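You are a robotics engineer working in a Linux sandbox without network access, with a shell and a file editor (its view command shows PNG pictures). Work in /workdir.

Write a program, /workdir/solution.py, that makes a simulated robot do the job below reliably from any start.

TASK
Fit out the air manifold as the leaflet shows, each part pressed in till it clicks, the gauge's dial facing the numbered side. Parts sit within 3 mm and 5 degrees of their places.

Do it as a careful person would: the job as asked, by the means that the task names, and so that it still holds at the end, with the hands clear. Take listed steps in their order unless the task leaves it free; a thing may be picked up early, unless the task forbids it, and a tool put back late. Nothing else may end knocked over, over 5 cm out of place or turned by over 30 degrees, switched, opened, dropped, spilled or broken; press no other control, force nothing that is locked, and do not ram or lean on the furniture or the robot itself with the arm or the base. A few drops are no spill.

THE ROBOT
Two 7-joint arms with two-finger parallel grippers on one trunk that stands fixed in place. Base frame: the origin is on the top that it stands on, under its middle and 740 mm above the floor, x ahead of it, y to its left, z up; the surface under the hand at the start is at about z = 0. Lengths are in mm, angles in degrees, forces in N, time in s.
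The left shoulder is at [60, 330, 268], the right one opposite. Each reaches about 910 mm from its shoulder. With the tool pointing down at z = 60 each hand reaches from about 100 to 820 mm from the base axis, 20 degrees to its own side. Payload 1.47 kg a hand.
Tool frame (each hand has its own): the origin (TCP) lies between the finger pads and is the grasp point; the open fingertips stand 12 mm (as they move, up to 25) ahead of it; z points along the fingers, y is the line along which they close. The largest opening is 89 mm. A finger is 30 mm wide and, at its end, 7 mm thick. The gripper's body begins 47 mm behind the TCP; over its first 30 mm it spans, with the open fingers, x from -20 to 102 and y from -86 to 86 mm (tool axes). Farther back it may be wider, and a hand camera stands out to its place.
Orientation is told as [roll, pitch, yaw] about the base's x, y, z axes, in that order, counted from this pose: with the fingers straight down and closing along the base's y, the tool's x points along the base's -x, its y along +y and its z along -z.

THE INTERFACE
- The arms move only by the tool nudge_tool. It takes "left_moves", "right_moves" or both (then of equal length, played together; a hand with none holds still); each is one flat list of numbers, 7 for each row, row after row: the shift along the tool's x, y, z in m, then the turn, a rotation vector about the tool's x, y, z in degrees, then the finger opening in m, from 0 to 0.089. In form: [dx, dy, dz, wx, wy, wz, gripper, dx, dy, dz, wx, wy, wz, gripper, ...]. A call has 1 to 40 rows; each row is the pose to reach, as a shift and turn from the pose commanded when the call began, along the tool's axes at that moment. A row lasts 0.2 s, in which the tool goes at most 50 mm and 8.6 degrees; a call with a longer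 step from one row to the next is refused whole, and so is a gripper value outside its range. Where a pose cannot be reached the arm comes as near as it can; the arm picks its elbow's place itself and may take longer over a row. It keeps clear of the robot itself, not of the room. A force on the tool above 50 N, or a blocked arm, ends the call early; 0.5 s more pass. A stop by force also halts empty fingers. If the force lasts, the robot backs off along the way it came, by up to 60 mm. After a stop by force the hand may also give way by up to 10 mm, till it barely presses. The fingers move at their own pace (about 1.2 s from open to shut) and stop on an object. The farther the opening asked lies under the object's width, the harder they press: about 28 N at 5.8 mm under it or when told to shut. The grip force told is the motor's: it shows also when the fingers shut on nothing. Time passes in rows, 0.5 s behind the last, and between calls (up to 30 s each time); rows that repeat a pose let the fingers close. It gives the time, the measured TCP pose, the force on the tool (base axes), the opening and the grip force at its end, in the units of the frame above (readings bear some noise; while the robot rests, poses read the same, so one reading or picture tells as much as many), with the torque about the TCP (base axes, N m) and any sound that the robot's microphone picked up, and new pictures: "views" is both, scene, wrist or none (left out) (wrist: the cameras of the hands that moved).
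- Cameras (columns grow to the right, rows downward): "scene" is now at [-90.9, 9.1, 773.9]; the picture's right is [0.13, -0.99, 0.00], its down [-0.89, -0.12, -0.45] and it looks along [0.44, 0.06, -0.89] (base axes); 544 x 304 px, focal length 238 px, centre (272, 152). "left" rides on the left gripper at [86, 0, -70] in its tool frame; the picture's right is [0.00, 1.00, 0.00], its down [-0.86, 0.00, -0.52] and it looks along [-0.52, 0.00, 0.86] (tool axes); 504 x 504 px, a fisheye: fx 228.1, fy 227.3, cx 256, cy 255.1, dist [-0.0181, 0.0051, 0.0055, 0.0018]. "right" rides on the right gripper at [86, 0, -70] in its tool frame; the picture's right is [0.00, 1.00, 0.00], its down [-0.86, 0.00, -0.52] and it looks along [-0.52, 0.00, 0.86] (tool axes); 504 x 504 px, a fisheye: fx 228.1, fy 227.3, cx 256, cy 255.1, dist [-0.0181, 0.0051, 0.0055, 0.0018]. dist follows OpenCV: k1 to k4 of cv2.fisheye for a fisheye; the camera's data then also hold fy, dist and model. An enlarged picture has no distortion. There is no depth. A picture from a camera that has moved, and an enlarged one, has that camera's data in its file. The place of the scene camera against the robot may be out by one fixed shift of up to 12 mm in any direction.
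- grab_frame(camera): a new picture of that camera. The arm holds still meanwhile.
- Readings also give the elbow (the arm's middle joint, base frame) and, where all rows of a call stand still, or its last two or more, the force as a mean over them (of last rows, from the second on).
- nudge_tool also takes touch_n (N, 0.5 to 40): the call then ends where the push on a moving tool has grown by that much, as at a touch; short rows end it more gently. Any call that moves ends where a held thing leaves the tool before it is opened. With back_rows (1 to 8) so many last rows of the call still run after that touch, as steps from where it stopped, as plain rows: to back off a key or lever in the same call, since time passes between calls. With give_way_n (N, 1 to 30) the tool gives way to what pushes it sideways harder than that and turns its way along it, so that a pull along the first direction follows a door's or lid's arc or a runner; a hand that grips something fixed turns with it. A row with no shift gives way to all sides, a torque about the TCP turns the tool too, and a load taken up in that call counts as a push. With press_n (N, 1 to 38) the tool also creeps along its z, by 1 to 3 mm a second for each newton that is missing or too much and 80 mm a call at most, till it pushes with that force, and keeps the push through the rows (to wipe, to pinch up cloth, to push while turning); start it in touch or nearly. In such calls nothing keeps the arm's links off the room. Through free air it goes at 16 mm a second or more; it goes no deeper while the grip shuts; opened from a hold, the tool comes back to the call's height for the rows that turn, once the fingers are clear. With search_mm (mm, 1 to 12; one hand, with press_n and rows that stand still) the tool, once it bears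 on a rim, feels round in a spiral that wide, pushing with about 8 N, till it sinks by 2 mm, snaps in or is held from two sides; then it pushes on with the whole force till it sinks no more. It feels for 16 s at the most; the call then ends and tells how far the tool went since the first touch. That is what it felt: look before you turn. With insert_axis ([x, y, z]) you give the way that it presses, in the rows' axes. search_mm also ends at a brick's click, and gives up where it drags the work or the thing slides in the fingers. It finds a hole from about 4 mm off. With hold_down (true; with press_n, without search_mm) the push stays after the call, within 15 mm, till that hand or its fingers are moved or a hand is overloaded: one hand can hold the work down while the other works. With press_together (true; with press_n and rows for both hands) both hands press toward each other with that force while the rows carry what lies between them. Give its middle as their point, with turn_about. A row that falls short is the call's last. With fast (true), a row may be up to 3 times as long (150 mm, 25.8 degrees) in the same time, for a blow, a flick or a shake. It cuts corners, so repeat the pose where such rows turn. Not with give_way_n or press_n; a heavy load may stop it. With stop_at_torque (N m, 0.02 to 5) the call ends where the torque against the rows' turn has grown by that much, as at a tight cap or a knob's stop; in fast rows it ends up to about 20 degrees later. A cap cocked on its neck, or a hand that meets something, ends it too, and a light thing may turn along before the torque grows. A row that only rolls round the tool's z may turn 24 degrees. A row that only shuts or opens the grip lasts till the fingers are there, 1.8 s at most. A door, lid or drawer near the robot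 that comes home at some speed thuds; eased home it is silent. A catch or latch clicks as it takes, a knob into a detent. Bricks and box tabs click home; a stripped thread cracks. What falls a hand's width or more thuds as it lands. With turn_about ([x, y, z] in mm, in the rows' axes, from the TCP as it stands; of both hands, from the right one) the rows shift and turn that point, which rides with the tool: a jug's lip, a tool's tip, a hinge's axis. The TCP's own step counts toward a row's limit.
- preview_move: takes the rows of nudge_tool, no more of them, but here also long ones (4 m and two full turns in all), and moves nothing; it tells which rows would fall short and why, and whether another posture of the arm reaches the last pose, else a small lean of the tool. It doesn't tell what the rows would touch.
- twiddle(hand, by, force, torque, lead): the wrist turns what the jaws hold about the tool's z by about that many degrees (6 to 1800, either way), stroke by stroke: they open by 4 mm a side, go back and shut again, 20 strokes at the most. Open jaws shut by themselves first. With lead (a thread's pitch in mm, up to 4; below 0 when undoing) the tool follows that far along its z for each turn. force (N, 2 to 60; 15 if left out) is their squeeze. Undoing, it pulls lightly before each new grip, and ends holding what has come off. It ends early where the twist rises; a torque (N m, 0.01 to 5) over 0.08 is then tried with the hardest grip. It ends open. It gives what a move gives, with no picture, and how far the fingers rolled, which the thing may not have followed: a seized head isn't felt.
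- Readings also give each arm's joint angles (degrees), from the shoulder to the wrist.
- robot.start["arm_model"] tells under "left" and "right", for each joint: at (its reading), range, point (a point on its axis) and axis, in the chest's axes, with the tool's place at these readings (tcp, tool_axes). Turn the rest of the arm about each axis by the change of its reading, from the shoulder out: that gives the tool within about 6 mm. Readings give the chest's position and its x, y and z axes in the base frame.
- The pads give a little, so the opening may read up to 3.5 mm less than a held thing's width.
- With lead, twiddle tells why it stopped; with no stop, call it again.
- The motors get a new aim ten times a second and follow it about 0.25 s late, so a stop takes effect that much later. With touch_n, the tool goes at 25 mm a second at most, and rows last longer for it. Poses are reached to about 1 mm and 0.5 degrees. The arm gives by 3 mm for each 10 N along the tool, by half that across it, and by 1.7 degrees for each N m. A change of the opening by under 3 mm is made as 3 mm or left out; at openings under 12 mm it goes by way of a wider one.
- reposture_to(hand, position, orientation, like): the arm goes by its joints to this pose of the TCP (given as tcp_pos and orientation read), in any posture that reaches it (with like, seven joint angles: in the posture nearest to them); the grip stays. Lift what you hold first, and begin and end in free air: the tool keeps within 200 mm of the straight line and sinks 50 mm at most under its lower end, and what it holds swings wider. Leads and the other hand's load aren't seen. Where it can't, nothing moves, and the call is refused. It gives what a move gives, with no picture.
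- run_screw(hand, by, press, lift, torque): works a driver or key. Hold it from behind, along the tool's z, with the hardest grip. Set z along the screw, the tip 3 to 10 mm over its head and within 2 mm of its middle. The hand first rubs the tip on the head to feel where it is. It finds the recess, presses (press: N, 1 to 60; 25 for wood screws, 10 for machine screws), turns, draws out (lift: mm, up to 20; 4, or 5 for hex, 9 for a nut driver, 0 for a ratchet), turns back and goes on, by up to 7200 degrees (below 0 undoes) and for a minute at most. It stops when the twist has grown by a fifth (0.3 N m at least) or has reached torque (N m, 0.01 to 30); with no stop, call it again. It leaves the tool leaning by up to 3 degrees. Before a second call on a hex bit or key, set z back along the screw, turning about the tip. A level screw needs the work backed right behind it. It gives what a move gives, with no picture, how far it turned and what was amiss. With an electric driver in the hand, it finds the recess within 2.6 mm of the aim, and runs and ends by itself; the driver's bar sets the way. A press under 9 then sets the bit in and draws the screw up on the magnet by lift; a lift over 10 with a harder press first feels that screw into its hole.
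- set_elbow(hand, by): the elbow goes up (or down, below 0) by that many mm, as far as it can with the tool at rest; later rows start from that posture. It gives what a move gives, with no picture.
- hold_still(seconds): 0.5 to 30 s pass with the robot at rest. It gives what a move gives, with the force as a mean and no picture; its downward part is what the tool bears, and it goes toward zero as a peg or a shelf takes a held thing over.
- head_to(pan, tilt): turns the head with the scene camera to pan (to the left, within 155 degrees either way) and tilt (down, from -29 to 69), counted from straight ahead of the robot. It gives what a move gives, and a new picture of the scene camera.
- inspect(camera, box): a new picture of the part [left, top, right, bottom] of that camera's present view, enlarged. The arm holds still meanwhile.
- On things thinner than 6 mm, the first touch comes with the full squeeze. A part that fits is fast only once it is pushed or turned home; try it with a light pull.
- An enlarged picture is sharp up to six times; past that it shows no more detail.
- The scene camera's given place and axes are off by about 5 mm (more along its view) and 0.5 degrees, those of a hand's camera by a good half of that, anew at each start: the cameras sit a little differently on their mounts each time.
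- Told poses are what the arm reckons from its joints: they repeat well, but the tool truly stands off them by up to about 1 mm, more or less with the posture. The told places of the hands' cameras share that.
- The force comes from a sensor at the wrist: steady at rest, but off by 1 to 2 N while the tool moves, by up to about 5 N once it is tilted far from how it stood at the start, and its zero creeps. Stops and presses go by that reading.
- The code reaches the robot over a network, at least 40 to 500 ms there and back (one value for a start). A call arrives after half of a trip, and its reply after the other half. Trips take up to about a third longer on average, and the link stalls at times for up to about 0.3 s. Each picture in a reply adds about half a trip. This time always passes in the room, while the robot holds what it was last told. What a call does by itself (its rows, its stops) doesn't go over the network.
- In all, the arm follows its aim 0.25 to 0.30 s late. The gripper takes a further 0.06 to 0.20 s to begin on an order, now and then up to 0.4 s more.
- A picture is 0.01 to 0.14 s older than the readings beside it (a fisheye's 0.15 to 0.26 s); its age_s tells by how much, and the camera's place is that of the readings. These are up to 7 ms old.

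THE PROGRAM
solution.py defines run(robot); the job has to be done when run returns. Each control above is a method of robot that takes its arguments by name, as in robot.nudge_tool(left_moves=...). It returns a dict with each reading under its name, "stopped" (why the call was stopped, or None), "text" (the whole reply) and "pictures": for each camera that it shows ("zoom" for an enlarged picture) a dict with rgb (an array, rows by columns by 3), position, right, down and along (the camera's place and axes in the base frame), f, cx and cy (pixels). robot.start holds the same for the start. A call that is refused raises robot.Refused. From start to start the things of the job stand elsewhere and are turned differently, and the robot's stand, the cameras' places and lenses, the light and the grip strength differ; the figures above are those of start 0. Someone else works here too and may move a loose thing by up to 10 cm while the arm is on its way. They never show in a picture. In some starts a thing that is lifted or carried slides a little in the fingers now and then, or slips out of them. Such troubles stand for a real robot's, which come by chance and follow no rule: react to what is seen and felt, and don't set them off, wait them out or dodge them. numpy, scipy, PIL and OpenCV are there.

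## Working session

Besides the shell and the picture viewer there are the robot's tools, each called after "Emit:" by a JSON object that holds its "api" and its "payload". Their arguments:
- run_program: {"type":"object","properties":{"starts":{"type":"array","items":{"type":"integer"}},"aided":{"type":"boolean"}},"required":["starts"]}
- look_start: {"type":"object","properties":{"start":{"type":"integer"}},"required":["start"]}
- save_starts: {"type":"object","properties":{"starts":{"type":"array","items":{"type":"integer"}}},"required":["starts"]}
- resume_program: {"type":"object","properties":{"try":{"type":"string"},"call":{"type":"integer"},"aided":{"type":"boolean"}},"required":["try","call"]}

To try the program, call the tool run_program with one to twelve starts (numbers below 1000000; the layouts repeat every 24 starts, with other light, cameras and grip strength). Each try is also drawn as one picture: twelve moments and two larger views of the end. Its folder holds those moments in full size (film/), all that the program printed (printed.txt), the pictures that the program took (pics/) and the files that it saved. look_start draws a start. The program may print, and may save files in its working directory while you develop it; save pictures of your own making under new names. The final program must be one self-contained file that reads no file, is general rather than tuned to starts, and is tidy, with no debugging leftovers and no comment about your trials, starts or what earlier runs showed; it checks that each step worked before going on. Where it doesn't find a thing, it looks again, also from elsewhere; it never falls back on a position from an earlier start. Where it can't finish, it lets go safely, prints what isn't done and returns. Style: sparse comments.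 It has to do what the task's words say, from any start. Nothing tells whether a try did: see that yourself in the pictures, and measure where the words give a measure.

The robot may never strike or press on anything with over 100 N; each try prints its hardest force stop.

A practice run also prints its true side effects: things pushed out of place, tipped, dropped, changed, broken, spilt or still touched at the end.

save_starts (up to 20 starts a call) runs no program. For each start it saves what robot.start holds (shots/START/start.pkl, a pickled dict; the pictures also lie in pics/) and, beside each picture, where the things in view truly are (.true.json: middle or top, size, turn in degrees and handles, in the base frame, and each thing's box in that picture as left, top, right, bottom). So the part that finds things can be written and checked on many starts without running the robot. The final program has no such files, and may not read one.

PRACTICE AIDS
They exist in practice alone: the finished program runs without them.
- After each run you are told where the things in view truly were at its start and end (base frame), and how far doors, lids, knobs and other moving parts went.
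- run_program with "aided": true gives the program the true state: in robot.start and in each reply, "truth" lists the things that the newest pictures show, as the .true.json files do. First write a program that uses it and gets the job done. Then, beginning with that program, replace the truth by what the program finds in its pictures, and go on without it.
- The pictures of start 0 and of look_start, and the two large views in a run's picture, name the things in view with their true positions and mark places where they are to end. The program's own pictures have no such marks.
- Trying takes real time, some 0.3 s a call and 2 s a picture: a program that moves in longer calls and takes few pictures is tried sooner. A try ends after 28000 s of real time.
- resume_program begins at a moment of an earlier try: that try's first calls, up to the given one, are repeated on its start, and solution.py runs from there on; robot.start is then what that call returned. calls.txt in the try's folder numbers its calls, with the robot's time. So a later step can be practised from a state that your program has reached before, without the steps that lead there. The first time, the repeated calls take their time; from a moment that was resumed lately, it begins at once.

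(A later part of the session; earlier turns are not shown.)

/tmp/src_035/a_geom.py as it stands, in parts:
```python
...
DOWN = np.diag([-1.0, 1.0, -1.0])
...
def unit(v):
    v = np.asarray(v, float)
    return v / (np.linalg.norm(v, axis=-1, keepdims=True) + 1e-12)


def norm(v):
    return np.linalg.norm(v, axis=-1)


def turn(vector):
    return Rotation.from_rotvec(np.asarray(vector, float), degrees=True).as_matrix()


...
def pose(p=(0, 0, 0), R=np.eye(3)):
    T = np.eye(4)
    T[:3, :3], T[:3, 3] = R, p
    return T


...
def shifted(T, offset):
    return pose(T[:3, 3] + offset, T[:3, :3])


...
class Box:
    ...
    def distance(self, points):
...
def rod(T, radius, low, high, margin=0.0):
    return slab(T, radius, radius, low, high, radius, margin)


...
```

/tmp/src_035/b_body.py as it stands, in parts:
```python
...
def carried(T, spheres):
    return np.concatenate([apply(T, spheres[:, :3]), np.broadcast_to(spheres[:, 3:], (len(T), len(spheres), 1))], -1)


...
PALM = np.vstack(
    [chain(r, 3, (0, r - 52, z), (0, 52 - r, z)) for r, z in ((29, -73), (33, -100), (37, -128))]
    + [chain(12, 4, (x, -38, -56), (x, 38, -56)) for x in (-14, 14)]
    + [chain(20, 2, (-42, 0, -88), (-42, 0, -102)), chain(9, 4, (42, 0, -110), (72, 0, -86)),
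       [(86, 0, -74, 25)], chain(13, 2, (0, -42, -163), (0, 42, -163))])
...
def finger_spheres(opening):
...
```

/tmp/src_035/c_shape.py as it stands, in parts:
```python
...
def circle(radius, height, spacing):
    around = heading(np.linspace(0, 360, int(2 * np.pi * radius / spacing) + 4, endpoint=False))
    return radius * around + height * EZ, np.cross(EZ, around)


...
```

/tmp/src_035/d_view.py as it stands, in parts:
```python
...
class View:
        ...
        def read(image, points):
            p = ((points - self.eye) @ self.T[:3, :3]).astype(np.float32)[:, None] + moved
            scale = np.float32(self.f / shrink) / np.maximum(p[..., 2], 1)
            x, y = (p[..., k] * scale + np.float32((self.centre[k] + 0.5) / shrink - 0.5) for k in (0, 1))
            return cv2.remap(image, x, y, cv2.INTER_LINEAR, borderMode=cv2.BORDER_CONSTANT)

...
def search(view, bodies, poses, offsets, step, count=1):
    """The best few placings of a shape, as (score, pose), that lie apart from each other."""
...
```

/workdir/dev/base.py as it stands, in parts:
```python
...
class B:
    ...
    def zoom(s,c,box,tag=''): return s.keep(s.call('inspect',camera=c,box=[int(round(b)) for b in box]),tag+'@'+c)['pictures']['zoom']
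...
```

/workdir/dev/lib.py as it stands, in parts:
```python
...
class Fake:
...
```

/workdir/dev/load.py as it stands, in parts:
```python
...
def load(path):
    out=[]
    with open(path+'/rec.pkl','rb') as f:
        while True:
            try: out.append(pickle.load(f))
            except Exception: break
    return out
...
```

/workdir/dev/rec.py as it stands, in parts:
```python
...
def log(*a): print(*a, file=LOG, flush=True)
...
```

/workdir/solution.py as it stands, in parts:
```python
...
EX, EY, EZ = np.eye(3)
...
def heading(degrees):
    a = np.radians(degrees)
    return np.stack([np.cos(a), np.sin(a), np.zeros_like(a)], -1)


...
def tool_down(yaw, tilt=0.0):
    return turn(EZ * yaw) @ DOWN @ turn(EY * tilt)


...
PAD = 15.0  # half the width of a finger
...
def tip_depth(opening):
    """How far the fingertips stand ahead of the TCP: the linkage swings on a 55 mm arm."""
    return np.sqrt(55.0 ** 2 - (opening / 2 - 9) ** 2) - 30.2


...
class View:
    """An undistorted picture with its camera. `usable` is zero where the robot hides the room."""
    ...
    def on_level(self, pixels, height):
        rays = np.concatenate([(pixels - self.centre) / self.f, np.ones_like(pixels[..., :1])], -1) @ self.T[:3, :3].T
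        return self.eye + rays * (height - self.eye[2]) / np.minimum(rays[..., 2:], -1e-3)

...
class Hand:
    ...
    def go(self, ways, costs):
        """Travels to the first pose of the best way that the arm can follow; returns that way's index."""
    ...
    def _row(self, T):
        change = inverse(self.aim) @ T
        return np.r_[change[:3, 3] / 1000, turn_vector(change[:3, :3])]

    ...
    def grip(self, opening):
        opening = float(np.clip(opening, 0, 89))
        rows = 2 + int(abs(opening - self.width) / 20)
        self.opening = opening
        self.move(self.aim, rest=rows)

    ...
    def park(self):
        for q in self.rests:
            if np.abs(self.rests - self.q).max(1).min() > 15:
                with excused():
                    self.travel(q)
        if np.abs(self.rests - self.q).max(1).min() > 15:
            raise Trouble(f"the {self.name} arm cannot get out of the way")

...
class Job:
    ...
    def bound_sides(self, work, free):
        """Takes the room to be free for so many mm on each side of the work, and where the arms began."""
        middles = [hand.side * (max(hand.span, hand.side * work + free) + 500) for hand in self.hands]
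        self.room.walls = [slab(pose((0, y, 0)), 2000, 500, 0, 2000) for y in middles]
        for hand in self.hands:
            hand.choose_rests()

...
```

```bash
cd /workdir; cat > /tmp/p1.py <<'EOF'
exec(open('/workdir/dev/lib.py').read())
import glob, pickle, re, os
out=[]
for d in sorted(glob.glob('runs/0*')):
    if not os.path.exists(d+'/rec.pkl') or int(d.split('/')[1][:3])<20: continue
    try: rec=load(d)
    except Exception as e: print(d,e); continue
    last={}
    last.update(rec[0][2])
    for i,(n,k,r,_) in enumerate(rec):
        if isinstance(r,str): continue
        if n=='preview_move':
            h='left' if 'left_moves' in k else 'right'
            rows=np.array(k[h+'_moves']).reshape(-1,7)
            T=pose(last[h+'_tcp_pos'],Rotation.from_euler('xyz',last[h+'_orientation'],degrees=True).as_matrix()@DOWN)
            G=T@pose(rows[-1,:3]*1000,turn(rows[-1,3:6]))
            out.append(dict(run=d,i=i,hand=h,T=T,G=G,n=len(rows),opening=rows[-1,6]*1000,text=r['text'],q=last[h+'_joint angles'],
               other=last[('left' if h=='right' else 'right')+'_joint angles']))
        else:
            last.update({a:b for a,b in r.items() if a.startswith(('left','right'))})
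    del rec
pickle.dump(out,open('/tmp/prev.pkl','wb'))
print(len(out), sum('fall short' in o['text'] for o in out))
EOF
time python3 /tmp/p1.py; python3 - <<'EOF'
import pickle,numpy as np
np.set_printoptions(precision=0,suppress=True)
o=pickle.load(open('/tmp/prev.pkl','rb'))
seen=set()
for x in o:
    if 'fall short' in x['text']:
        key=(x['run'],x['hand'],*np.round(x['G'][:3,3]/3),*np.round(x['G'][:3,2]*10))
        if key in seen: continue
        seen.add(key)
        print(x['run'][5:],x['i'],x['hand'],x['G'][:3,3],np.round(x['G'][:3,2]*100),np.round(x['G'][:3,0]*100),round(x['opening']),[l for l in x['text'].split('\n') if 'short' in l][0][30:200])
print([x['text'] for x in o if 'fall short' in x['text']][-1])
EOF
```

```text
1493 147
020_start8 23 left [314.  82. 148.] [   0.    1. -100.] [-71. -71.  -1.] 89 w 6, 7, 8, 9, 10 (row 6: joint 1, 2, 7 at its end (1 is at the shoulder); short by 1.0 mm and 25.0 degrees; another posture of the arm reaches the last pose)
023_start0 421 right [191. 294.  37.] [-13. -22. -97.] [-48. -84.  26.] 40 ow 1 (row 1: the arm would meet the robot's body; short by 18.0 mm and 0.0 degrees; no clear posture reaches the last pose from here; it does with the tool turned by [14.
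023_start1 27 left [329. 183. 147.] [  -0.    1. -100.] [  -0. -100.   -1.] 89 w 9 (row 9: joint 2, 7 at its end (1 is at the shoulder); short by 11.0 mm and 0.0 degrees; another posture of the arm reaches the last pose)
023_start8 23 left [314.  82. 148.] [  -0.    1. -100.] [-71. -71.  -1.] 89 w 6, 7, 8, 9, 10 (row 6: joint 1, 2, 7 at its end (1 is at the shoulder); short by 1.0 mm and 25.0 degrees; another posture of the arm reaches the last pose)
027_start1 29 left [329. 188. 148.] [  -0.    0. -100.] [   0. -100.   -0.] 89 w 9 (row 9: joint 2, 7 at its end (1 is at the shoulder); short by 21.0 mm and 0.0 degrees; another posture of the arm reaches the last pose)
028_start1 29 left [334. 189. 148.] [  -0.    0. -100.] [  -0. -100.   -0.] 89 w 9 (row 9: joint 2, 7 at its end (1 is at the shoulder); short by 27.0 mm and 0.0 degrees; another posture of the arm reaches the last pose)
028_start2 220 right [123. 253.  35.] [-35.  36. -87.] [ 61. -61. -50.] 34 ow 1 (row 1: the arm would meet the robot's body; short by 24.0 mm and 0.0 degrees; another posture of the arm reaches the last pose)
028_start2 225 right [124. 252.  36.] [-36.  35. -87.] [ 61. -61. -50.] 34 ow 1 (row 1: the arm would meet the robot's body; short by 23.0 mm and 0.0 degrees; another posture of the arm reaches the last pose)
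028_start2 242 right [126. 252.  35.] [-36.  35. -87.] [ 61. -61. -50.] 29 ow 1 (row 1: the arm would meet the robot's body; short by 18.0 mm and 0.0 degrees; another posture of the arm reaches the last pose)
028_start2 245 right [125. 253.  35.] [-36.  35. -86.] [ 61. -61. -50.] 29 ow 1 (row 1: the arm would meet the robot's body; short by 18.0 mm and 0.0 degrees; another posture of the arm reaches the last pose)
028_start2 253 right [127. 255.  36.] [-44.  25. -86.] [ 75. -43. -50.] 29 ow 1 (row 1: the arm would meet the robot's body; short by 36.0 mm and 0.0 degrees; no clear posture reaches the last pose from here; it does with the tool turned by [5.0
028_start2 265 left [124. 254.  35.] [-36.  35. -87.] [ 62. -61. -50.] 34 w 1 (row 1: the arm would meet the robot's body; short by 26.0 mm and 0.0 degrees; another posture of the arm reaches the last pose)
028_start2 270 left [124. 254.  36.] [-35.  36. -87.] [ 61. -61. -50.] 34 w 1 (row 1: the arm would meet the robot's body; short by 27.0 mm and 0.0 degrees; another posture of the arm reaches the last pose)
028_start2 280 left [126. 257.  36.] [-43.  25. -87.] [ 75. -43. -50.] 34 w 1 (row 1: the arm would meet the robot's body; short by 50.0 mm and 0.0 degrees; no clear posture reaches the last pose from here)
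030_start3 200 right [ 68. 237.  36.] [-25.  44. -86.] [ 43. -75. -50.] 34 ow 1 (row 1: the arm would meet the robot's body; short by 14.0 mm and 0.0 degrees; no clear posture reaches the last pose from here)
031_start10 8 right [305.  61. 148.] [  -0.   -0. -100.] [100.  -0.  -0.] 89 ow 6, 7, 8, 9, 10 (row 6: the arm would meet the robot's body; short by 0.0 mm and 19.0 degrees; another posture of the arm reaches the last pose)
031_start10 10 right [305.  63. 148.] [  -0.   -0. -100.] [ 71. -71.  -0.] 89 ow 6, 7, 8, 9, 10 (row 6: the arm would meet the robot's body; short by 0.0 mm and 64.0 degrees; another posture of the arm reaches the last pose)
031_start10 95 right [133. 251.  35.] [-48.  13. -87.] [ 84. -22. -50.] 38 ow 1 (row 1: the arm would meet the robot's body; short by 13.0 mm and 0.0 degrees; no clear posture reaches the last pose from here; it does with the tool turned by [-4.
031_start7 12 right [300.  63. 148.] [  -0.   -0. -100.] [100.   0.  -0.] 89 ow 6, 7, 8, 9, 10 (row 6: the arm would meet the robot's body; short by 0.0 mm and 21.0 degrees; another posture of the arm reaches the last pose)
033_start11 9 right [292. 345. 141.] [ 11.  32. -94.] [99. -2. 11.] 89 ow 6, 7, 8, 9, 10 (row 6: the arm would meet the robot's body; short by 0.0 mm and 43.0 degrees; another posture of the arm reaches the last pose)
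033_start11 11 right [294. 345. 141.] [ 11.  32. -94.] [ 71. -69. -15.] 89 ow 6, 7, 8, 9, 10 (row 6: the arm would meet the robot's body; short by 0.0 mm and 89.0 degrees; another posture of the arm reaches the last pose)
034_start29 12 right [373.  81. 148.] [  -0.    0. -100.] [100.  -0.  -0.] 89 ow 6, 7, 8, 9, 10 (row 6: the arm would meet the robot's body; short by 0.0 mm and 16.0 degrees; another posture of the arm reaches the last pose)
034_start31 213 right [ 96. 207.  39.] [   0.   -1. -100.] [-97.  25.  -0.] 38 ow 1 (row 1: the arm would meet the robot's body; short by 9.0 mm and 0.0 degrees; no clear posture reaches the last pose from here; it does with the tool turned by [4.0,
034_start32 814 left [ 153. -255.   30.] [-23.  -5. -97.] [ 20. -98.   0.] 20 w 1 (row 1: the arm would meet the robot's body; short by 5.0 mm and 0.0 degrees; no clear posture reaches the last pose from here; it does with the tool turned by [-14.0
034_start32 819 left [ 153. -255.   30.] [-23.  -5. -97.] [ 20. -98.   0.] 20 w 1 (row 1: the arm would meet the robot's body; short by 5.0 mm and 0.0 degrees; no clear posture reaches the last pose from here; it does with the tool turned by [-14.0
036_start17 647 right [157. 286.  34.] [-25.  48. -84.] [-3. 86. 50.] 23 ow 1 (row 1: the arm would meet the robot's body; short by 17.0 mm and 0.0 degrees; no clear posture reaches the last pose from here)
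036_start17 657 right [152. 280.  30.] [ -2.  79. -62.] [-2. 62. 79.] 23 ow 1 (row 1: the arm would meet the robot's body; short by 17.0 mm and 0.0 degrees; no clear posture reaches the last pose from here)
036_start17 662 right [157. 286.  35.] [-26.  48. -84.] [-3. 87. 50.] 23 ow 1 (row 1: the arm would meet the robot's body; short by 17.0 mm and 0.0 degrees; no clear posture reaches the last pose from here)
036_start17 686 right [152. 281.  29.] [ -2.  79. -61.] [-2. 61. 79.] 23 ow 1 (row 1: the arm would meet the robot's body; short by 17.0 mm and 0.0 degrees; no clear posture reaches the last pose from here)
036_start17 703 left [154. 281.  29.] [ -3.  79. -61.] [-2. 61. 79.] 23 w 1 (row 1: the arm would meet the robot's body; short by 17.0 mm and 0.0 degrees; no clear posture reaches the last pose from here)
036_start17 706 left [153. 280.  29.] [ -3.  79. -62.] [-2. 62. 79.] 23 w 1 (row 1: the arm would meet the robot's body; short by 17.0 mm and 0.0 degrees; no clear posture reaches the last pose from here)
036_start17 709 left [158. 286.  34.] [-26.  48. -84.] [-3. 86. 50.] 23 w 1 (row 1: the arm would meet the robot's body; short by 16.0 mm and 0.0 degrees; no clear posture reaches the last pose from here)
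036_start17 732 right [158. 286.  35.] [-25.  48. -84.] [-2. 86. 50.] 23 ow 1 (row 1: the arm would meet the robot's body; short by 14.0 mm and 0.0 degrees; no clear posture reaches the last pose from here)
036_start17 760 left [158. 287.  34.] [-26.  48. -84.] [-3. 86. 50.] 23 w 1 (row 1: the arm would meet the robot's body; short by 16.0 mm and 0.0 degrees; no clear posture reaches the last pose from here)
036_start17 790 left [158. 286.  35.] [-26.  48. -84.] [-3. 86. 50.] 28 w 1 (row 1: the arm would meet the robot's body; short by 20.0 mm and 0.0 degrees; no clear posture reaches the last pose from here)
036_start17 803 left [155. 281.  29.] [ -3.  79. -62.] [-2. 62. 79.] 28 w 1 (row 1: the arm would meet the robot's body; short by 22.0 mm and 0.0 degrees; no clear posture reaches the last pose from here)
036_start17 812 right [158. 286.  34.] [-26.  48. -84.] [-2. 87. 50.] 23 ow 1 (row 1: the arm would meet the robot's body; short by 16.0 mm and 0.0 degrees; no clear posture reaches the last pose from here)
036_start17 822 right [152. 281.  28.] [ -3.  79. -61.] [-1. 61. 79.] 23 ow 1 (row 1: the arm would meet the robot's body; short by 17.0 mm and 0.0 degrees; no clear posture reaches the last pose from here)
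036_start17 860 right [152. 280.  28.] [ -3.  79. -62.] [-2. 62. 79.] 23 ow 1 (row 1: the arm would meet the robot's body; short by 17.0 mm and 0.0 degrees; no clear posture reaches the last pose from here; it does with the tool turned by [-15
036_start17 930 right [158. 286.  35.] [-25.  48. -84.] [-2. 87. 50.] 23 ow 1 (row 1: the arm would meet the robot's body; short by 13.0 mm and 0.0 degrees; no clear posture reaches the last pose from here)
036_start17 985 left [158. 287.  35.] [-25.  48. -84.] [-3. 86. 50.] 28 w 1 (row 1: the arm would meet the robot's body; short by 21.0 mm and 0.0 degrees; no clear posture reaches the last pose from here)
036_start17 1016 left [154. 281.  28.] [ -3.  79. -62.] [-2. 62. 79.] 28 w 1 (row 1: the arm would meet the robot's body; short by 22.0 mm and 0.0 degrees; no clear posture reaches the last pose from here)
036_start17 1066 right [151. 280.  29.] [ -2.  79. -61.] [-2. 61. 79.] 23 ow 1 (row 1: the arm would meet the robot's body; short by 17.0 mm and 0.0 degrees; no clear posture reaches the last pose from here; it does with the tool turned by [-15
036_start17 1107 right [157. 287.  36.] [-25.  48. -84.] [-2. 86. 50.] 23 ow 1 (row 1: the arm would meet the robot's body; short by 16.0 mm and 0.0 degrees; no clear posture reaches the last pose from here)
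right hand would fall short: row 1 (row 1: the arm would meet the robot's body; short by 17.0 mm and 0.0 degrees; no clear posture reaches the last pose from here)
real	0m8.762s
user	0m5.779s
sys	0m1.498s
```

```bash
cd /workdir; cat > dev/probe.py <<'EOF'

import re
BEGUN = time.time()
def run(robot):
    job = Job(robot)
    first = View(robot.start["pictures"]["scene"])
    job.bound_sides(first.on_level(first.centre, 0)[1], 750)
    left, right = job.hands
    for h in job.hands: h.park()
    rng = np.random.default_rng(5); out = []
    for centre, phis, spot, openings in (((60, 330), (-115, 10), (200, 200, 200), (20, 38, 60)), ((0, 0), (-80, 80), (230, -40, 200), (22, 50))):
        for opening in openings:
            for yaw0 in (0, 180):
                right.grip(opening)
                try: right.go([[pose(spot, tool_down(yaw0 + d))] for d in (0, 20, -20)], [0, 1, 1])
                except Trouble as e: log(e); continue
                for _ in range(110 if centre[0] else 60):
                    phi = rng.uniform(*phis)
                    for _ in range(100):
                        R = tool_down(yaw0 + rng.uniform(-95, 95), rng.uniform(-35, 55)) @ turn(EX * rng.uniform(-30, 30))
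                        if R[:, 2] @ heading(phi) < 0.1: break
                    tipz = rng.uniform(2, 16) + PAD * abs(R[2, 0]) + (opening / 2 + 7) * abs(R[2, 1])
                    at = lambda r, up=0: pose(np.r_[centre, tipz + up] + r * heading(phi) - tip_depth(opening) * R[:, 2], R)
                    poses = [at(200, 80), at(190), at(55)]
                    rows = [float(v) for T in poses for v in (*right._row(T), opening / 1000)]
                    try: text = robot.preview_move(right_moves=rows)["text"]
                    except robot.Refused as e: text = "REFUSED " + str(e)
                    out.append(dict(centre=centre, A=poses[1], B=poses[2], opening=opening, width=right.width, text=text, q=right.q, lq=left.q))
                pickle.dump(out, open("probe.pkl", "wb")); log(len(out), time.time() - BEGUN)
EOF
(cat src/*.py dev/rec.py dev/probe.py) > solution.py; python3 -c "import ast;ast.parse(open('solution.py').read())"
```

```text
(no output)
```

Emit:
{"api": "run_program", "payload": {"starts": [17], "aided": true}}

```text
start 17: the program ran to its end; ended at 341 s after 938 calls; force stops 0; side effects: none; picture: runs/037_start17/film.png
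truly, at the start (base frame, mm): red manifold block middle [309.0, 75.0, 19.0], turned -92.0 degrees; large brass cartridge middle [120.0, 125.0, 12.0], turned -56.0 degrees; blue release collet middle [76.0, 43.0, 9.0], turned 36.0 degrees; large brass cartridge middle [137.0, 220.0, 12.0], turned -139.0 degrees; blue release collet middle [173.0, 94.0, 9.0], turned -137.0 degrees; small brass cartridge middle [428.0, 215.0, 12.0], turned -69.0 degrees; orange release collet middle [389.0, 35.0, 9.0], turned -119.0 degrees; large brass cartridge middle [427.0, 93.0, 12.0], turned -180.0 degrees; blue release collet middle [425.0, -35.0, 9.0], turned 94.0 degrees; small brass cartridge middle [396.0, 320.0, 12.0], turned -76.0 degrees; orange release collet middle [381.0, 104.0, 9.0], turned 73.0 degrees; push-in hose tail middle [138.0, 50.0, 9.0], turned 62.0 degrees; push-in hose tail middle [102.0, -211.0, 9.0], turned 46.0 degrees; yellow blanking stopper middle [417.0, -180.0, 10.0], turned -162.0 degrees; sintered bronze silencer middle [153.0, 295.0, 8.0], turned -178.0 degrees; black pressure gauge middle [140.0, -136.0, 10.0], turned 31.0 degrees
truly, at the end (base frame, mm): red manifold block middle [309.0, 75.0, 19.0], turned -92.0 degrees; large brass cartridge middle [120.0, 125.0, 12.0], turned -56.0 degrees; blue release collet middle [76.0, 43.0, 9.0], turned 36.0 degrees; large brass cartridge middle [137.0, 220.0, 12.0], turned -139.0 degrees; blue release collet middle [173.0, 94.0, 9.0], turned -137.0 degrees; small brass cartridge middle [428.0, 215.0, 12.0], turned -69.0 degrees; orange release collet middle [389.0, 35.0, 9.0], turned -119.0 degrees; large brass cartridge middle [427.0, 93.0, 12.0], turned -180.0 degrees; blue release collet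 middle [425.0, -35.0, 9.0], turned 94.0 degrees; small brass cartridge middle [396.0, 320.0, 12.0], turned -76.0 degrees; orange release collet middle [381.0, 104.0, 9.0], turned 73.0 degrees; push-in hose tail middle [138.0, 50.0, 9.0], turned 62.0 degrees; push-in hose tail middle [102.0, -211.0, 9.0], turned 46.0 degrees; yellow blanking stopper middle [417.0, -180.0, 10.0], turned -162.0 degrees; sintered bronze silencer middle [153.0, 295.0, 8.0], turned -178.0 degrees; black pressure gauge middle [140.0, -136.0, 10.0], turned 31.0 degrees
```

```bash
cd /workdir; cat runs/037_start17/log.txt; cat > /tmp/p2.py <<'EOF'
exec(open('/workdir/dev/lib.py').read())
import pickle, re, collections
o=pickle.load(open('runs/037_start17/probe.pkl','rb'))
print(collections.Counter(re.sub(r'[\d.]+ (mm|deg)','N',re.sub(r'; it does.*','',x['text']))[:170] for x in o).most_common(14))
D=[]
for x in o:
    m=re.search(r"fall short: row 3 \(row 3: the arm would meet the robot's body; short by ([\d.]+) mm and ([\d.]+) deg",x['text'])
    if m:
        s=float(m[1]); d=unit((x['A']-x['B'])[:3,3]); D.append(dict(x,T=shifted(x['B'],d*s),s=s,deg=float(m[2])))
print(len(D), np.percentile([d['s'] for d in D],[0,10,50,90,100]), np.percentile([d['deg'] for d in D],[50,90,100]))
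pickle.dump(D,open('/tmp/probeD.pkl','wb'))
rec=load('runs/036_start17'); job=Job(Fake(rec))
for c in ((60,330),(0,0)):
    rows=[]
    for d in D:
        if d['centre']!=c: continue
        S=np.vstack([PALM,finger_spheres(d['opening'])]); W=carried(d['T'][None],S)[0]
        g=np.min([b.distance(W[:,:3])-W[:,3] for b in job.room.trunk+job.room.keep_out],0); i=g.argmin()
        rows.append((g[i],i,d['opening'],*S[i],W[i,2],np.degrees(np.arctan2(*(d['T'][:2,3]-c)[::-1])),norm(d['T'][:2,3]-c)))
    rows=np.array(rows); print(c,len(rows),np.percentile(rows[:,0],[0,5,25,50,75,95,100]))
    for i in np.unique(rows[:,1]):
        r=rows[rows[:,1]==i]
        if len(r)>3: print(int(i),r[0,3:7],len(r),np.percentile(r[:,0],[0,25,50,75,100]).round(), 'z',np.percentile(r[:,7],[0,50,100]).round())
EOF
python3 /tmp/p2.py
```

```text
110 94.88635230064392
220 171.23005962371826
330 252.86910319328308
440 319.63972425460815
550 398.4977250099182
660 479.64753794670105
720 533.2083721160889
780 576.7095794677734
840 628.8896458148956
900 672.9429266452789
[("right hand would fall short: row 3 (row 3: the arm would meet the robot's body; short by N and Nrees; no clear posture reaches the last pose from here)", 654), ('right hand would fall short: row 1, 2, 3 (row 1: the arm is stretched; short by N and Nrees; no clear posture reaches the last pose from here)', 61), ("right hand would fall short: row 1, 2, 3 (row 1: the arm would meet the robot's body; short by N and Nrees; no clear posture reaches the last pose from here)", 57), ('right hand would fall short: row 1, 2, 3 (row 1: the arm would meet the other arm; short by N and Nrees; no clear posture reaches the last pose from here)', 34), ('right hand would fall short: row 3 (row 3: the arm would meet the other arm; short by N and Nrees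; no clear posture reaches the last pose from here)', 26), ("right hand would fall short: row 2, 3 (row 2: the arm would meet the robot's body; short by N and Nrees; no clear posture reaches the last pose from here)", 18), ('right hand would fall short: row 1, 2, 3 (row 1: joint 2, 4 at its end (1 is at the shoulder); short by N and Nrees; no clear posture reaches the last pose from here)', 17), ("right hand would fall short: row 3 (row 3: the arm would meet the robot's body; short by N and Nrees; no clear posture reaches the last pose from here", 5), ('right hand would fall short: row 1, 2, 3 (row 1: joint 4 at its end (1 is at the shoulder); short by N and Nrees; no clear posture reaches the last pose from here)', 5), ('right hand would fall short: row 1, 3 (row 1: the arm is stretched; short by N and Nrees; no clear posture reaches the last pose from here)', 3), ('right hand would fall short: row 3 (row 3: the arm is stretched; short by N and Nrees; no clear posture reaches the last pose from here)', 3), ("right hand would fall short: row 1, 3 (row 1: the arm would meet the robot's body; short by N and Nrees; no clear posture reaches the last pose from here)", 3), ('right hand would fall short: row 2, 3 (row 2: the arm would meet the other arm; short by N and Nrees; no clear posture reaches the last pose from here)', 2), ('right hand would fall short: row 1, 2, 3 (row 1: joint 4, 7 at its end (1 is at the shoulder); short by N and Nrees; no clear posture reaches the last pose from here)', 2)]
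659 [  7.  21.  51.  83. 125.] [0. 0. 0.]
(60, 330) 494 [-13.07  -8.13   0.58   6.43   9.56  16.04  32.56]
9 [-14. -38. -56.  12.] 13 [-3. -1.  2.  6. 22.] z [ 72.  87. 107.]
12 [-14.  38. -56.  12.] 9 [-3.  4.  7. 15. 26.] z [ 83.  93. 114.]
13 [ 14. -38. -56.  12.] 9 [ 1.  4.  8.  9. 16.] z [ 85.  89. 107.]
16 [ 14.  38. -56.  12.] 5 [6. 6. 7. 7. 9.] z [ 89.  89. 109.]
17 [-42.   0. -88.  20.] 44 [-7. -2. -0.  3. 31.] z [110. 130. 139.]
18 [ -42.    0. -102.   20.] 5 [-1. -1.  1.  4.  7.] z [124. 142. 150.]
23 [ 86.   0. -74.  25.] 121 [-13.  -7.  -4.   3.  22.] z [ 87. 135. 159.]
33 [-13.5   16.5   24.29   0.5 ] 19 [ 3.  7.  8. 10. 21.] z [17. 31. 52.]
39 [13.5  16.5  24.29  0.5 ] 17 [-1.  7. 10. 11. 13.] z [28. 37. 59.]
40 [-11.5   22.5   18.88   3.5 ] 4 [ 3.  5.  7.  9. 10.] z [44. 47. 53.]
44 [11.5  13.5  19.79  3.5 ] 4 [8. 8. 9. 9. 9.] z [44. 46. 46.]
45 [-11.5   13.5   11.79   3.5 ] 4 [ 6.  7.  8.  9. 11.] z [47. 48. 53.]
60 [ 0.   25.    9.88  6.  ] 7 [3. 5. 6. 6. 6.] z [47. 52. 54.]
63 [  0.    20.   -25.21  14.  ] 10 [6. 6. 7. 8. 8.] z [51. 77. 80.]
64 [  0.    29.5  -38.21  14.  ] 26 [ 3.  6.  8. 10. 26.] z [66. 86. 93.]
65 [  0.    39.   -51.21  14.  ] 38 [-0.  6.  9. 12. 28.] z [ 64.  88. 128.]
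66 [-13.5  -10.5   24.29   0.5 ] 4 [ 6.  6.  8. 10. 12.] z [24. 27. 31.]
73 [-13.5  -16.5   24.29   0.5 ] 12 [ 6.  7.  9. 10. 12.] z [16. 28. 34.]
79 [ 13.5  -16.5   24.29   0.5 ] 21 [ 2.  7.  9. 10. 12.] z [24. 33. 59.]
84 [ 11.5  -13.5   19.79   3.5 ] 9 [ 3.  5.  8.  9. 11.] z [42. 46. 51.]
85 [-11.5  -13.5   11.79   3.5 ] 5 [ 8. 10. 11. 12. 12.] z [44. 47. 49.]
90 [-11.5  -13.5    1.79   3.5 ] 5 [ 8.  8.  9. 10. 12.] z [46. 47. 52.]
100 [  0.   -25.     9.88   6.  ] 14 [ 4.  6.  6.  8. 19.] z [47. 52. 58.]
104 [  0.   -29.5  -38.21  14.  ] 27 [ 3.  7.  7. 10. 20.] z [72. 85. 91.]
105 [  0.   -39.   -51.21  14.  ] 42 [ 0.  6.  9. 12. 33.] z [ 69.  91. 119.]
(0, 0) 165 [-31.88 -26.36 -20.05  -9.55   0.02   4.92  18.11]
0 [  0. -23. -73.  29.] 10 [-32. -26. -23. -20.  -3.] z [ 95. 108. 117.]
1 [  0.   0. -73.  29.] 6 [-20. -20. -13.  -8.  -4.] z [104. 111. 114.]
2 [  0.  23. -73.  29.] 14 [-31. -25. -23. -21.  -8.] z [101. 110. 120.]
9 [-14. -38. -56.  12.] 8 [-17. -16. -12.  -8.  -2.] z [ 90. 103. 116.]
12 [-14.  38. -56.  12.] 10 [-21. -12.  -7.   0.   3.] z [ 84. 100. 108.]
13 [ 14. -38. -56.  12.] 11 [-24. -12.  -5.  -0.  18.] z [ 75.  98. 115.]
16 [ 14.  38. -56.  12.] 8 [-16. -12. -11.  -2.   3.] z [ 86.  99. 113.]
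23 [ 86.   0. -74.  25.] 21 [-28. -20. -16.  -8.  -0.] z [ 96. 120. 141.]
39 [13.5  17.5  24.26  0.5 ] 11 [2. 3. 5. 5. 7.] z [24. 30. 51.]
64 [  0.    44.5  -40.58  14.  ] 4 [-21. -17. -16. -13.  -5.] z [ 95. 106. 108.]
65 [  0.    40.   -51.24  14.  ] 14 [-25. -24. -20.  -9.  -2.] z [ 83.  98. 109.]
73 [-13.5  -17.5   24.26   0.5 ] 4 [3. 4. 4. 4. 5.] z [26. 39. 49.]
79 [ 13.5  -17.5   24.26   0.5 ] 9 [-0.  1.  3.  4.  5.] z [21. 24. 52.]
104 [  0.   -30.5  -38.24  14.  ] 7 [-21. -15. -14. -13.  -3.] z [86. 94. 99.]
105 [  0.   -40.   -51.24  14.  ] 9 [-25. -21. -10.  -8.  -6.] z [ 87.  97. 106.]
```

```bash
cd /workdir; cat > /tmp/p3.py <<'EOF'
exec(open('/workdir/dev/lib.py').read())
import pickle
D=[d for d in pickle.load(open('/tmp/probeD.pkl','rb')) if d['centre'][0]]
W=np.array([carried(d['T'][None],np.vstack([PALM,finger_spheres(d['opening'])]))[0] for d in D])
print(len(PALM))
im=np.full((800,1600,3),255,'u1')
grp=np.r_[[0]*9,[1]*8,[2]*2,[3]*4,[4],[5]*2,([6]*34+[7]*3+[8]*3)*2]
cols=[(0,0,0),(0,120,0),(200,0,200),(150,150,0),(0,160,255),(90,90,90),(255,0,0),(0,0,255),(0,200,200)]
# free space: all spheres, in (r,z); free region union
for k,(lo,hi) in enumerate(((0,30),(30,50),(50,70),(70,100),(100,130),(130,170))):
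    sub=np.zeros((400,400),'u1')
    for w,g in zip(W,range(len(W))):
        for s,gg in zip(w,grp):
            if lo<=s[2]<hi and gg in ((6,7,8,1,0)):
                cv2.circle(sub,(int(200-(s[1]-330)*1.8),int(300-(s[0]-60)*1.8)),max(1,int(s[3]*1.8)),255,-1)
    t=np.dstack([255-sub//3]*3).copy()
    for r in (47,60,70,80): cv2.circle(t,(200,300),int(r*1.8),(255,0,0),1)
    cv2.putText(t,f'{lo}-{hi}',(5,20),0,0.6,(0,0,0))
    im[(k//3)*400:(k//3+1)*400,(k%3)*400:(k%3+1)*400]=t
for w in W:
    r=np.hypot(w[:,0]-60,w[:,1]-330)-w[:,3]
    for g in range(9):
        i=np.flatnonzero(grp==g); i=i[r[i].argmin()]
        if r[i]<100: cv2.circle(im,(int(1200+(r[i]-40)*6),int(790-w[i,2]*4)),2,cols[g],-1)
for r in range(40,101,10): cv2.line(im,(1200+(r-40)*6,0),(1200+(r-40)*6,800),(200,200,200)); cv2.putText(im,str(r),(1200+(r-40)*6,12),0,0.4,(0,0,0))
for z in range(0,200,20): cv2.putText(im,str(z),(1200,790-z*4),0,0.4,(0,0,0))
cv2.imwrite('/tmp/b.png',im[...,::-1])
EOF
python3 /tmp/p3.py
```

```text
26
```

View /tmp/b.png

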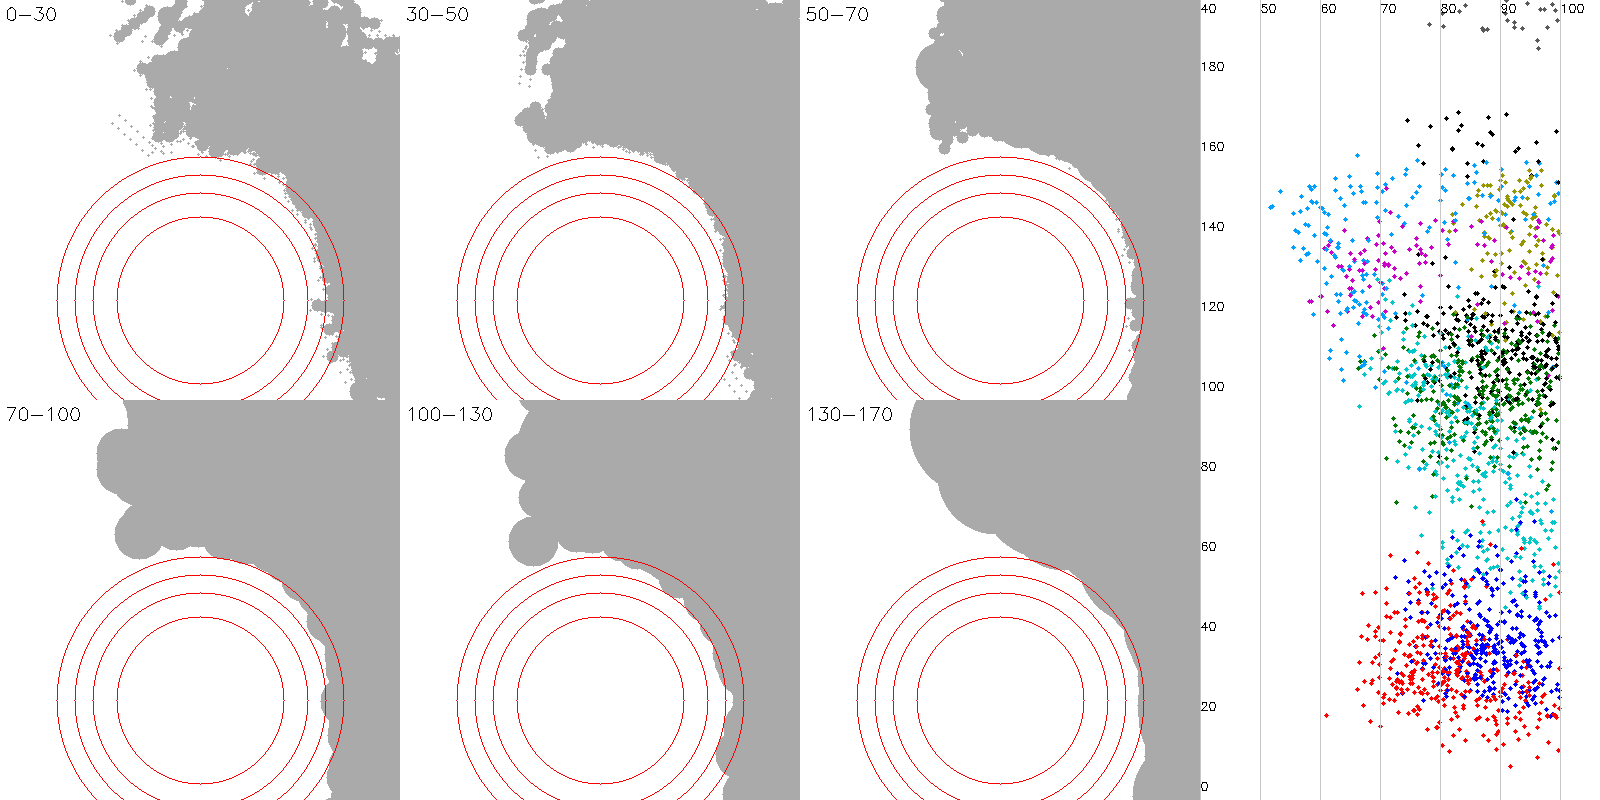

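```bash
cd /workdir; cat > /tmp/p4.py <<'EOF'
exec(open('/workdir/dev/lib.py').read())
import pickle
np.set_printoptions(precision=1,suppress=True)
D=[d for d in pickle.load(open('/tmp/probeD.pkl','rb')) if d['centre'][0]]
W=np.array([carried(d['T'][None],np.vstack([PALM,finger_spheres(d['opening'])]))[0] for d in D])
grp=np.r_[[0]*9,[1]*8,[2]*2,[3]*4,[4],[5]*2,([6]*34+[7]*3+[8]*3)*2]
def report(name,f,x0):
    r=least_squares(f,x0,loss='cauchy',f_scale=1.5); g=f(r.x)[:len(D)]
    print(name,r.x,'\n   ',np.percentile(g,[0,1,5,25,50,75,90,95,99,100])); return r.x,g
def rods(x):
    cx,r1,r2,r3,z1,z2,z3=x[:7]
    F=pose((60+cx,330,0)); B=[rod(F,r1,-20,z3),rod(F,r2,z1,z2),rod(pose((60,330,0)),r3,0,260)]
    return np.min([b.distance(W[...,:3])-W[...,3] for b in B],0).min(1)
report('rods',rods,[13,68,76,55,50,80,100])
def sph(n,offs=False):
    def f(x):
        S=x[:3*n].reshape(n,3); off=np.r_[x[3*n:3*n+6],0,x[3*n+6:]][grp] if offs else 0
        g=np.min([norm(W[...,:3]-(60+cx,330,z))-r-W[...,3]-off for cx,z,r in S],0).min(1)
        return np.r_[g,0.05*x[3*n:]]
    return f
for n,x0 in ((2,[13,60,75,0,150,60]),(3,[13,20,70,13,70,75,0,150,58]),(4,[13,10,70,13,60,75,13,100,65,0,160,58])):
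    report('sph',sph(n),x0); x,g=report('sph+off',sph(n,True),x0+[0]*8)
for d,gg in zip(D,g):
    if gg>8: print(round(gg),d['T'][:3,3],d['T'][:3,2]*100,d['T'][:3,0]*100,d['opening'])
EOF
python3 /tmp/p4.py
```

```text
rods [13.6 69.6 75.3 62.  54.9 84.1 95.8] 
    [-16.3 -10.1  -6.   -1.8   0.1   2.3   6.1   9.8  20.7  48.7]
sph [ 13.4  64.1  76.2  -6.9 126.3  64.3] 
    [-16.6  -9.9  -5.4  -1.9   0.1   2.1   5.8  11.1  20.8  48.7]
sph+off [ 15.1  50.8  70.9  -0.4 100.6  66.2  -0.    0.    2.9  -0.    2.7  -0.    2.2   8.8] 
    [-9.8 -8.1 -5.6 -1.3  0.1  1.8  5.3  8.4 15.5 49.8]
sph [ 16.1  47.7  69.8   6.3  71.6  77.9  -5.6 124.7  64.4] 
    [-14.7  -9.8  -5.7  -1.7   0.    1.7   5.4   8.6  14.7  48.8]
sph+off [ 15.5  46.6  70.    8.8  73.1  73.9  -6.8 127.1  64.8  -0.   -4.2   0.5  -0.   -0.9   0.    3.4   4.1] 
    [-12.7  -7.8  -4.6  -1.4   0.1   1.5   5.1   8.4  17.1  49. ]
sph [   -67.2 -12256.5  12262.2     15.      61.8     74.4     -7.7     86.9     74.4   -432.3    228.1    217.5] 
    [-15.1 -10.2  -4.9  -1.4   0.    1.6   4.2   6.1   9.1  11.9]
sph+off [   29.3 -1339.9   281.1    15.2    50.7    70.8     1.     95.     66.6    -4.6   147.6    59.     -0.     -0.      4.2     0.      2.7    -0.      2.2     8.7] 
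    [-9.7 -8.4 -5.8 -1.3  0.   1.7  4.9  7.5 15.1 50.2]
9 [127.1 220.8  39.2] [-55.1 -10.9 -82.7] [-60.8 -62.6  48.8] 20
15 [ 34.9 202.1  40.4] [ 50.1   6.1 -86.3] [-85.8  17.1 -48.5] 20
11 [ 33.9 227.7  42.3] [-55.3  55.8 -61.9] [-34.1  52.6  77.9] 20
15 [  9.4 201.8  29.5] [-10.7   7.8 -99.1] [-99.3   3.4  11. ] 20
15 [ 10.4 206.5  32.4] [ -9.7  17.6 -98. ] [-99.4   3.3  10.5] 20
10 [ 72.1 200.8  39.3] [ 55.7   3.3 -83. ] [79.3 27.7 54.3] 20
9 [ 83.7 210.1  32.7] [ 63.2  22.  -74.3] [71.6 19.9 66.9] 20
10 [ 22.5 207.4  37.5] [ -1.2  18.3 -98.3] [ 96.4 -25.8  -6. ] 20
22 [ 28.4 198.5  33.3] [ 78.5 -12.  -60.8] [ 56.8 -25.   78.4] 20
21 [140.2 221.5  38.7] [ 27.2  26.6 -92.5] [ 93.8 -28.7  19.4] 20
14 [ 28.2 207.4  33.8] [ 18.7  19.6 -96.3] [-94.6 -23.  -23.1] 38
11 [207.3 307.7  49. ] [  5.2  41.6 -90.8] [-57.6  75.5  31.4] 38
10 [  2.  190.9  43. ] [-16.9  -3.1 -98.5] [-97.2  17.1  16.2] 38
9 [ 22.8 214.2  42.4] [ -5.4  18.  -98.2] [-92.4 -38.1  -1.9] 38
14 [ -0.8 176.7  33.4] [ 19.4  -7.8 -97.8] [-14.4  98.4 -10.7] 38
14 [ 46.6 212.4  51.1] [-28.8  48.2 -82.7] [ 91.3 -12.3 -38.9] 38
20 [ 29.9 219.1  51.1] [ -9.4  42.6 -90. ] [-78.2 -59.2 -19.8] 60
50 [ 95.3 187.4  39. ] [ 25.6  72.4 -64.1] [-26.5  69.   67.3] 60
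13 [ 29.8 197.   51.3] [ 48.7  -2.4 -87.3] [-31.   93.  -19.8] 60
11 [ 48.8 179.4  34.3] [ 47.2  -6.9 -87.9] [87.8 12.9 46.1] 60
13 [179.6 274.7  45.5] [ 15.4  33.6 -92.9] [ 58.  -79.2 -19. ] 60
11 [ 53.7 223.8  47.3] [ -4.2  60.7 -79.4] [44.9 72.1 52.8] 60
29 [158.2 211.5  40.8] [ 39.4  27.5 -87.7] [ 20.2 -95.7 -21. ] 60
```

```bash
cd /workdir; ls runs/035_start15/pics | head -8; cat runs/035_start15/pics/$(ls runs/035_start15/pics | grep json | sed -n 50p); python3 - <<'EOF'
import json,glob,numpy as np
np.set_printoptions(precision=0,suppress=True)
for f in sorted(glob.glob('/workdir/runs/035_start15/pics/*.json'))[60:135]:
    j=json.load(open(f)); j=j.get('camera',j) if isinstance(j.get('camera'),dict) else j
    p=np.array(j['position']); a=np.array(j['along']); hit=p+a*(10-p[2])/a[2]
    print(f.split('/')[-1],p,hit,round(j['f']))
EOF
```

```text
000_left.json
000_left.png
000_right.json
000_right.png
000_scene.json
000_scene.png
008_scene.json
008_scene.png
{"position": [140.3, 423.4, 419.4], "right": [-1.0, -0.0042, -0.0032], "down": [-0.0049, 0.9613, 0.2756], "along": [0.002, 0.2756, -0.9613], "f": 453.6, "cx": 248.8, "cy": 427.5, "age_s": 0.182}1101_zoom.json [435. 314. 420.] [377. 211.  10.] 451
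1103_zoom.json [185. 313. 420.] [246. 211.  10.] 455
1105_zoom.json [185.  74. 420.] [125. -29.  10.] 452
1107_zoom.json [434.  73. 420.] [375. -30.  10.] 454
1114_zoom.json [ 436. -167.  420.] [ 436. -284.   10.] 452
1116_zoom.json [ 186. -166.  419.] [ 288. -227.   10.] 454
1121_zoom.json [390. 423. 419.] [288. 483.  10.] 452
1123_zoom.json [140. 423. 420.] [140. 542.  10.] 452
1125_zoom.json [140. 182. 419.] [242. 243.  10.] 455
1127_zoom.json [390. 183. 420.] [450. 287.  10.] 452
1129_zoom.json [390. -57. 420.] [448.  46.  10.] 455
1135_zoom.json [141. -56. 419.] [ 201. -159.   10.] 451
113_zoom.json [348. 176. 171.] [417. 108.  10.] 1329
1140_zoom.json [330. 534. 419.] [329. 415.  10.] 455
1143_zoom.json [ 80. 533. 419.] [183. 591.  10.] 452
1146_zoom.json [330. 295. 420.] [390. 192.  10.] 456
1148_zoom.json [330.  54. 420.] [227.  -4.  10.] 456
1151_zoom.json [ 80.  53. 420.] [-22. 112.  10.] 454
1154_zoom.json [435. 313. 420.] [377. 212.  10.] 454
1156_zoom.json [185. 314. 419.] [246. 212.  10.] 452
1158_zoom.json [185.  73. 420.] [126. -29.  10.] 456
1160_zoom.json [436.  74. 420.] [376. -29.  10.] 452
1166_zoom.json [ 436. -167.  419.] [ 436. -286.   10.] 448
1168_zoom.json [ 185. -167.  419.] [ 288. -226.   10.] 451
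1174_zoom.json [390. 423. 420.] [288. 483.  10.] 452
1176_zoom.json [140. 422. 420.] [139. 542.  10.] 452
1178_zoom.json [140. 183. 420.] [241. 242.  10.] 452
1180_zoom.json [390. 183. 420.] [448. 287.  10.] 452
1182_zoom.json [390. -56. 419.] [450.  48.  10.] 451
1188_zoom.json [141. -57. 419.] [ 201. -160.   10.] 451
1193_zoom.json [330. 534. 420.] [329. 416.  10.] 454
1196_zoom.json [ 79. 533. 420.] [183. 592.  10.] 455
1199_zoom.json [330. 295. 420.] [389. 194.  10.] 458
1201_zoom.json [330.  54. 420.] [230.  -5.  10.] 454
1204_zoom.json [ 80.  54. 420.] [-23. 111.  10.] 455
1207_zoom.json [434. 313. 420.] [376. 209.  10.] 454
1209_zoom.json [186. 314. 420.] [244. 211.  10.] 452
1211_zoom.json [186.  73. 420.] [126. -29.  10.] 452
1213_zoom.json [434.  73. 420.] [376. -29.  10.] 455
1219_zoom.json [ 435. -166.  419.] [ 437. -284.   10.] 455
121_zoom.json [335. 353. 191.] [326. 245.  10.] 796
1221_zoom.json [ 185. -166.  419.] [ 288. -225.   10.] 452
1226_zoom.json [390. 422. 419.] [286. 481.  10.] 452
1229_zoom.json [140. 422. 420.] [140. 542.  10.] 452
122_zoom.json [335. 353. 191.] [326. 245.  10.] 1210
1231_zoom.json [140. 184. 420.] [241. 243.  10.] 455
1233_zoom.json [390. 184. 419.] [449. 286.  10.] 452
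1235_zoom.json [389. -57. 420.] [450.  47.  10.] 452
1241_zoom.json [140. -56. 418.] [ 200. -159.   10.] 451
148_zoom.json [410. 442. 236.] [410. 376.  10.] 847
154_zoom.json [496. 443. 172.] [398. 443.  10.] 1325
161_zoom.json [316. 138. 191.] [326. 247.  10.] 788
162_zoom.json [316. 138. 191.] [325. 247.  10.] 1209
188_zoom.json [148. 146. 236.] [205. 114.  10.] 856
195_zoom.json [148. 146. 420.] [46. 86. 10.] 455
202_zoom.json [231. 192. 215.] [181.  88.  10.] 844
207_zoom.json [ 59. 144. 171.] [156. 144.  10.] 1329
215_zoom.json [327. 273. 191.] [318. 165.  10.] 803
216_zoom.json [327. 273. 191.] [318. 165.  10.] 1217
241_zoom.json [334. 473. 236.] [301. 529.  10.] 856
246_zoom.json [334. 382. 171.] [334. 480.  10.] 1329
254_zoom.json [308.  53. 191.] [318. 163.  10.] 803
255_zoom.json [309.  53. 191.] [318. 163.  10.] 1217
274_zoom.json [ 67. 474. 232.] [ 36. 482.  10.] 850
281_zoom.json [ 36. 546. 122.] [ 90. 349.  10.] 1246
286_zoom.json [ 36. 546. 129.] [ 94. 337.  10.] 1196
296_zoom.json [390.  80. 237.] [325.  79.  10.] 857
301_zoom.json [469.  58. 171.] [375.  83.  10.] 1319
309_zoom.json [305.  18. 192.] [314. 128.  10.] 779
310_zoom.json [305.  18. 192.] [314. 128.  10.] 1191
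328_zoom.json [ 438. -111.  234.] [407. -55.  10.] 847
334_zoom.json [518. -91. 170.] [ 425. -116.   10.] 1323
342_zoom.json [334. 342. 187.] [324. 235.  10.] 756
343_zoom.json [334. 342. 187.] [324. 235.  10.] 1292
361_zoom.json [397. 289. 234.] [366. 232.  10.] 850
```

```bash
cd /workdir; python3 - <<'EOF'
import json,glob,numpy as np,cv2
np.set_printoptions(precision=0,suppress=True)
ims=[]
for f in sorted(glob.glob('/workdir/runs/035_start15/pics/*zoom.json'),key=lambda f:int(f.split('/')[-1].split('_')[0])):
    n=int(f.split('/')[-1].split('_')[0])
    if 415<n<560:
        j=json.load(open(f)); p=np.array(j['position']); a=np.array(j['along']); hit=p+a*(10-p[2])/a[2]
        im=cv2.resize(cv2.imread(f[:-4]+'png'),(300,300)); cv2.putText(im,f'{n} {p}',(3,14),0,0.45,(0,255,255),1); ims.append(im)
print(len(ims)); ims=ims[:25]
while len(ims)%5: ims.append(ims[0]*0)
cv2.imwrite('/tmp/b.png',np.vstack([np.hstack(ims[i:i+5]) for i in range(0,len(ims),5)]))
EOF
```

```text
37
```

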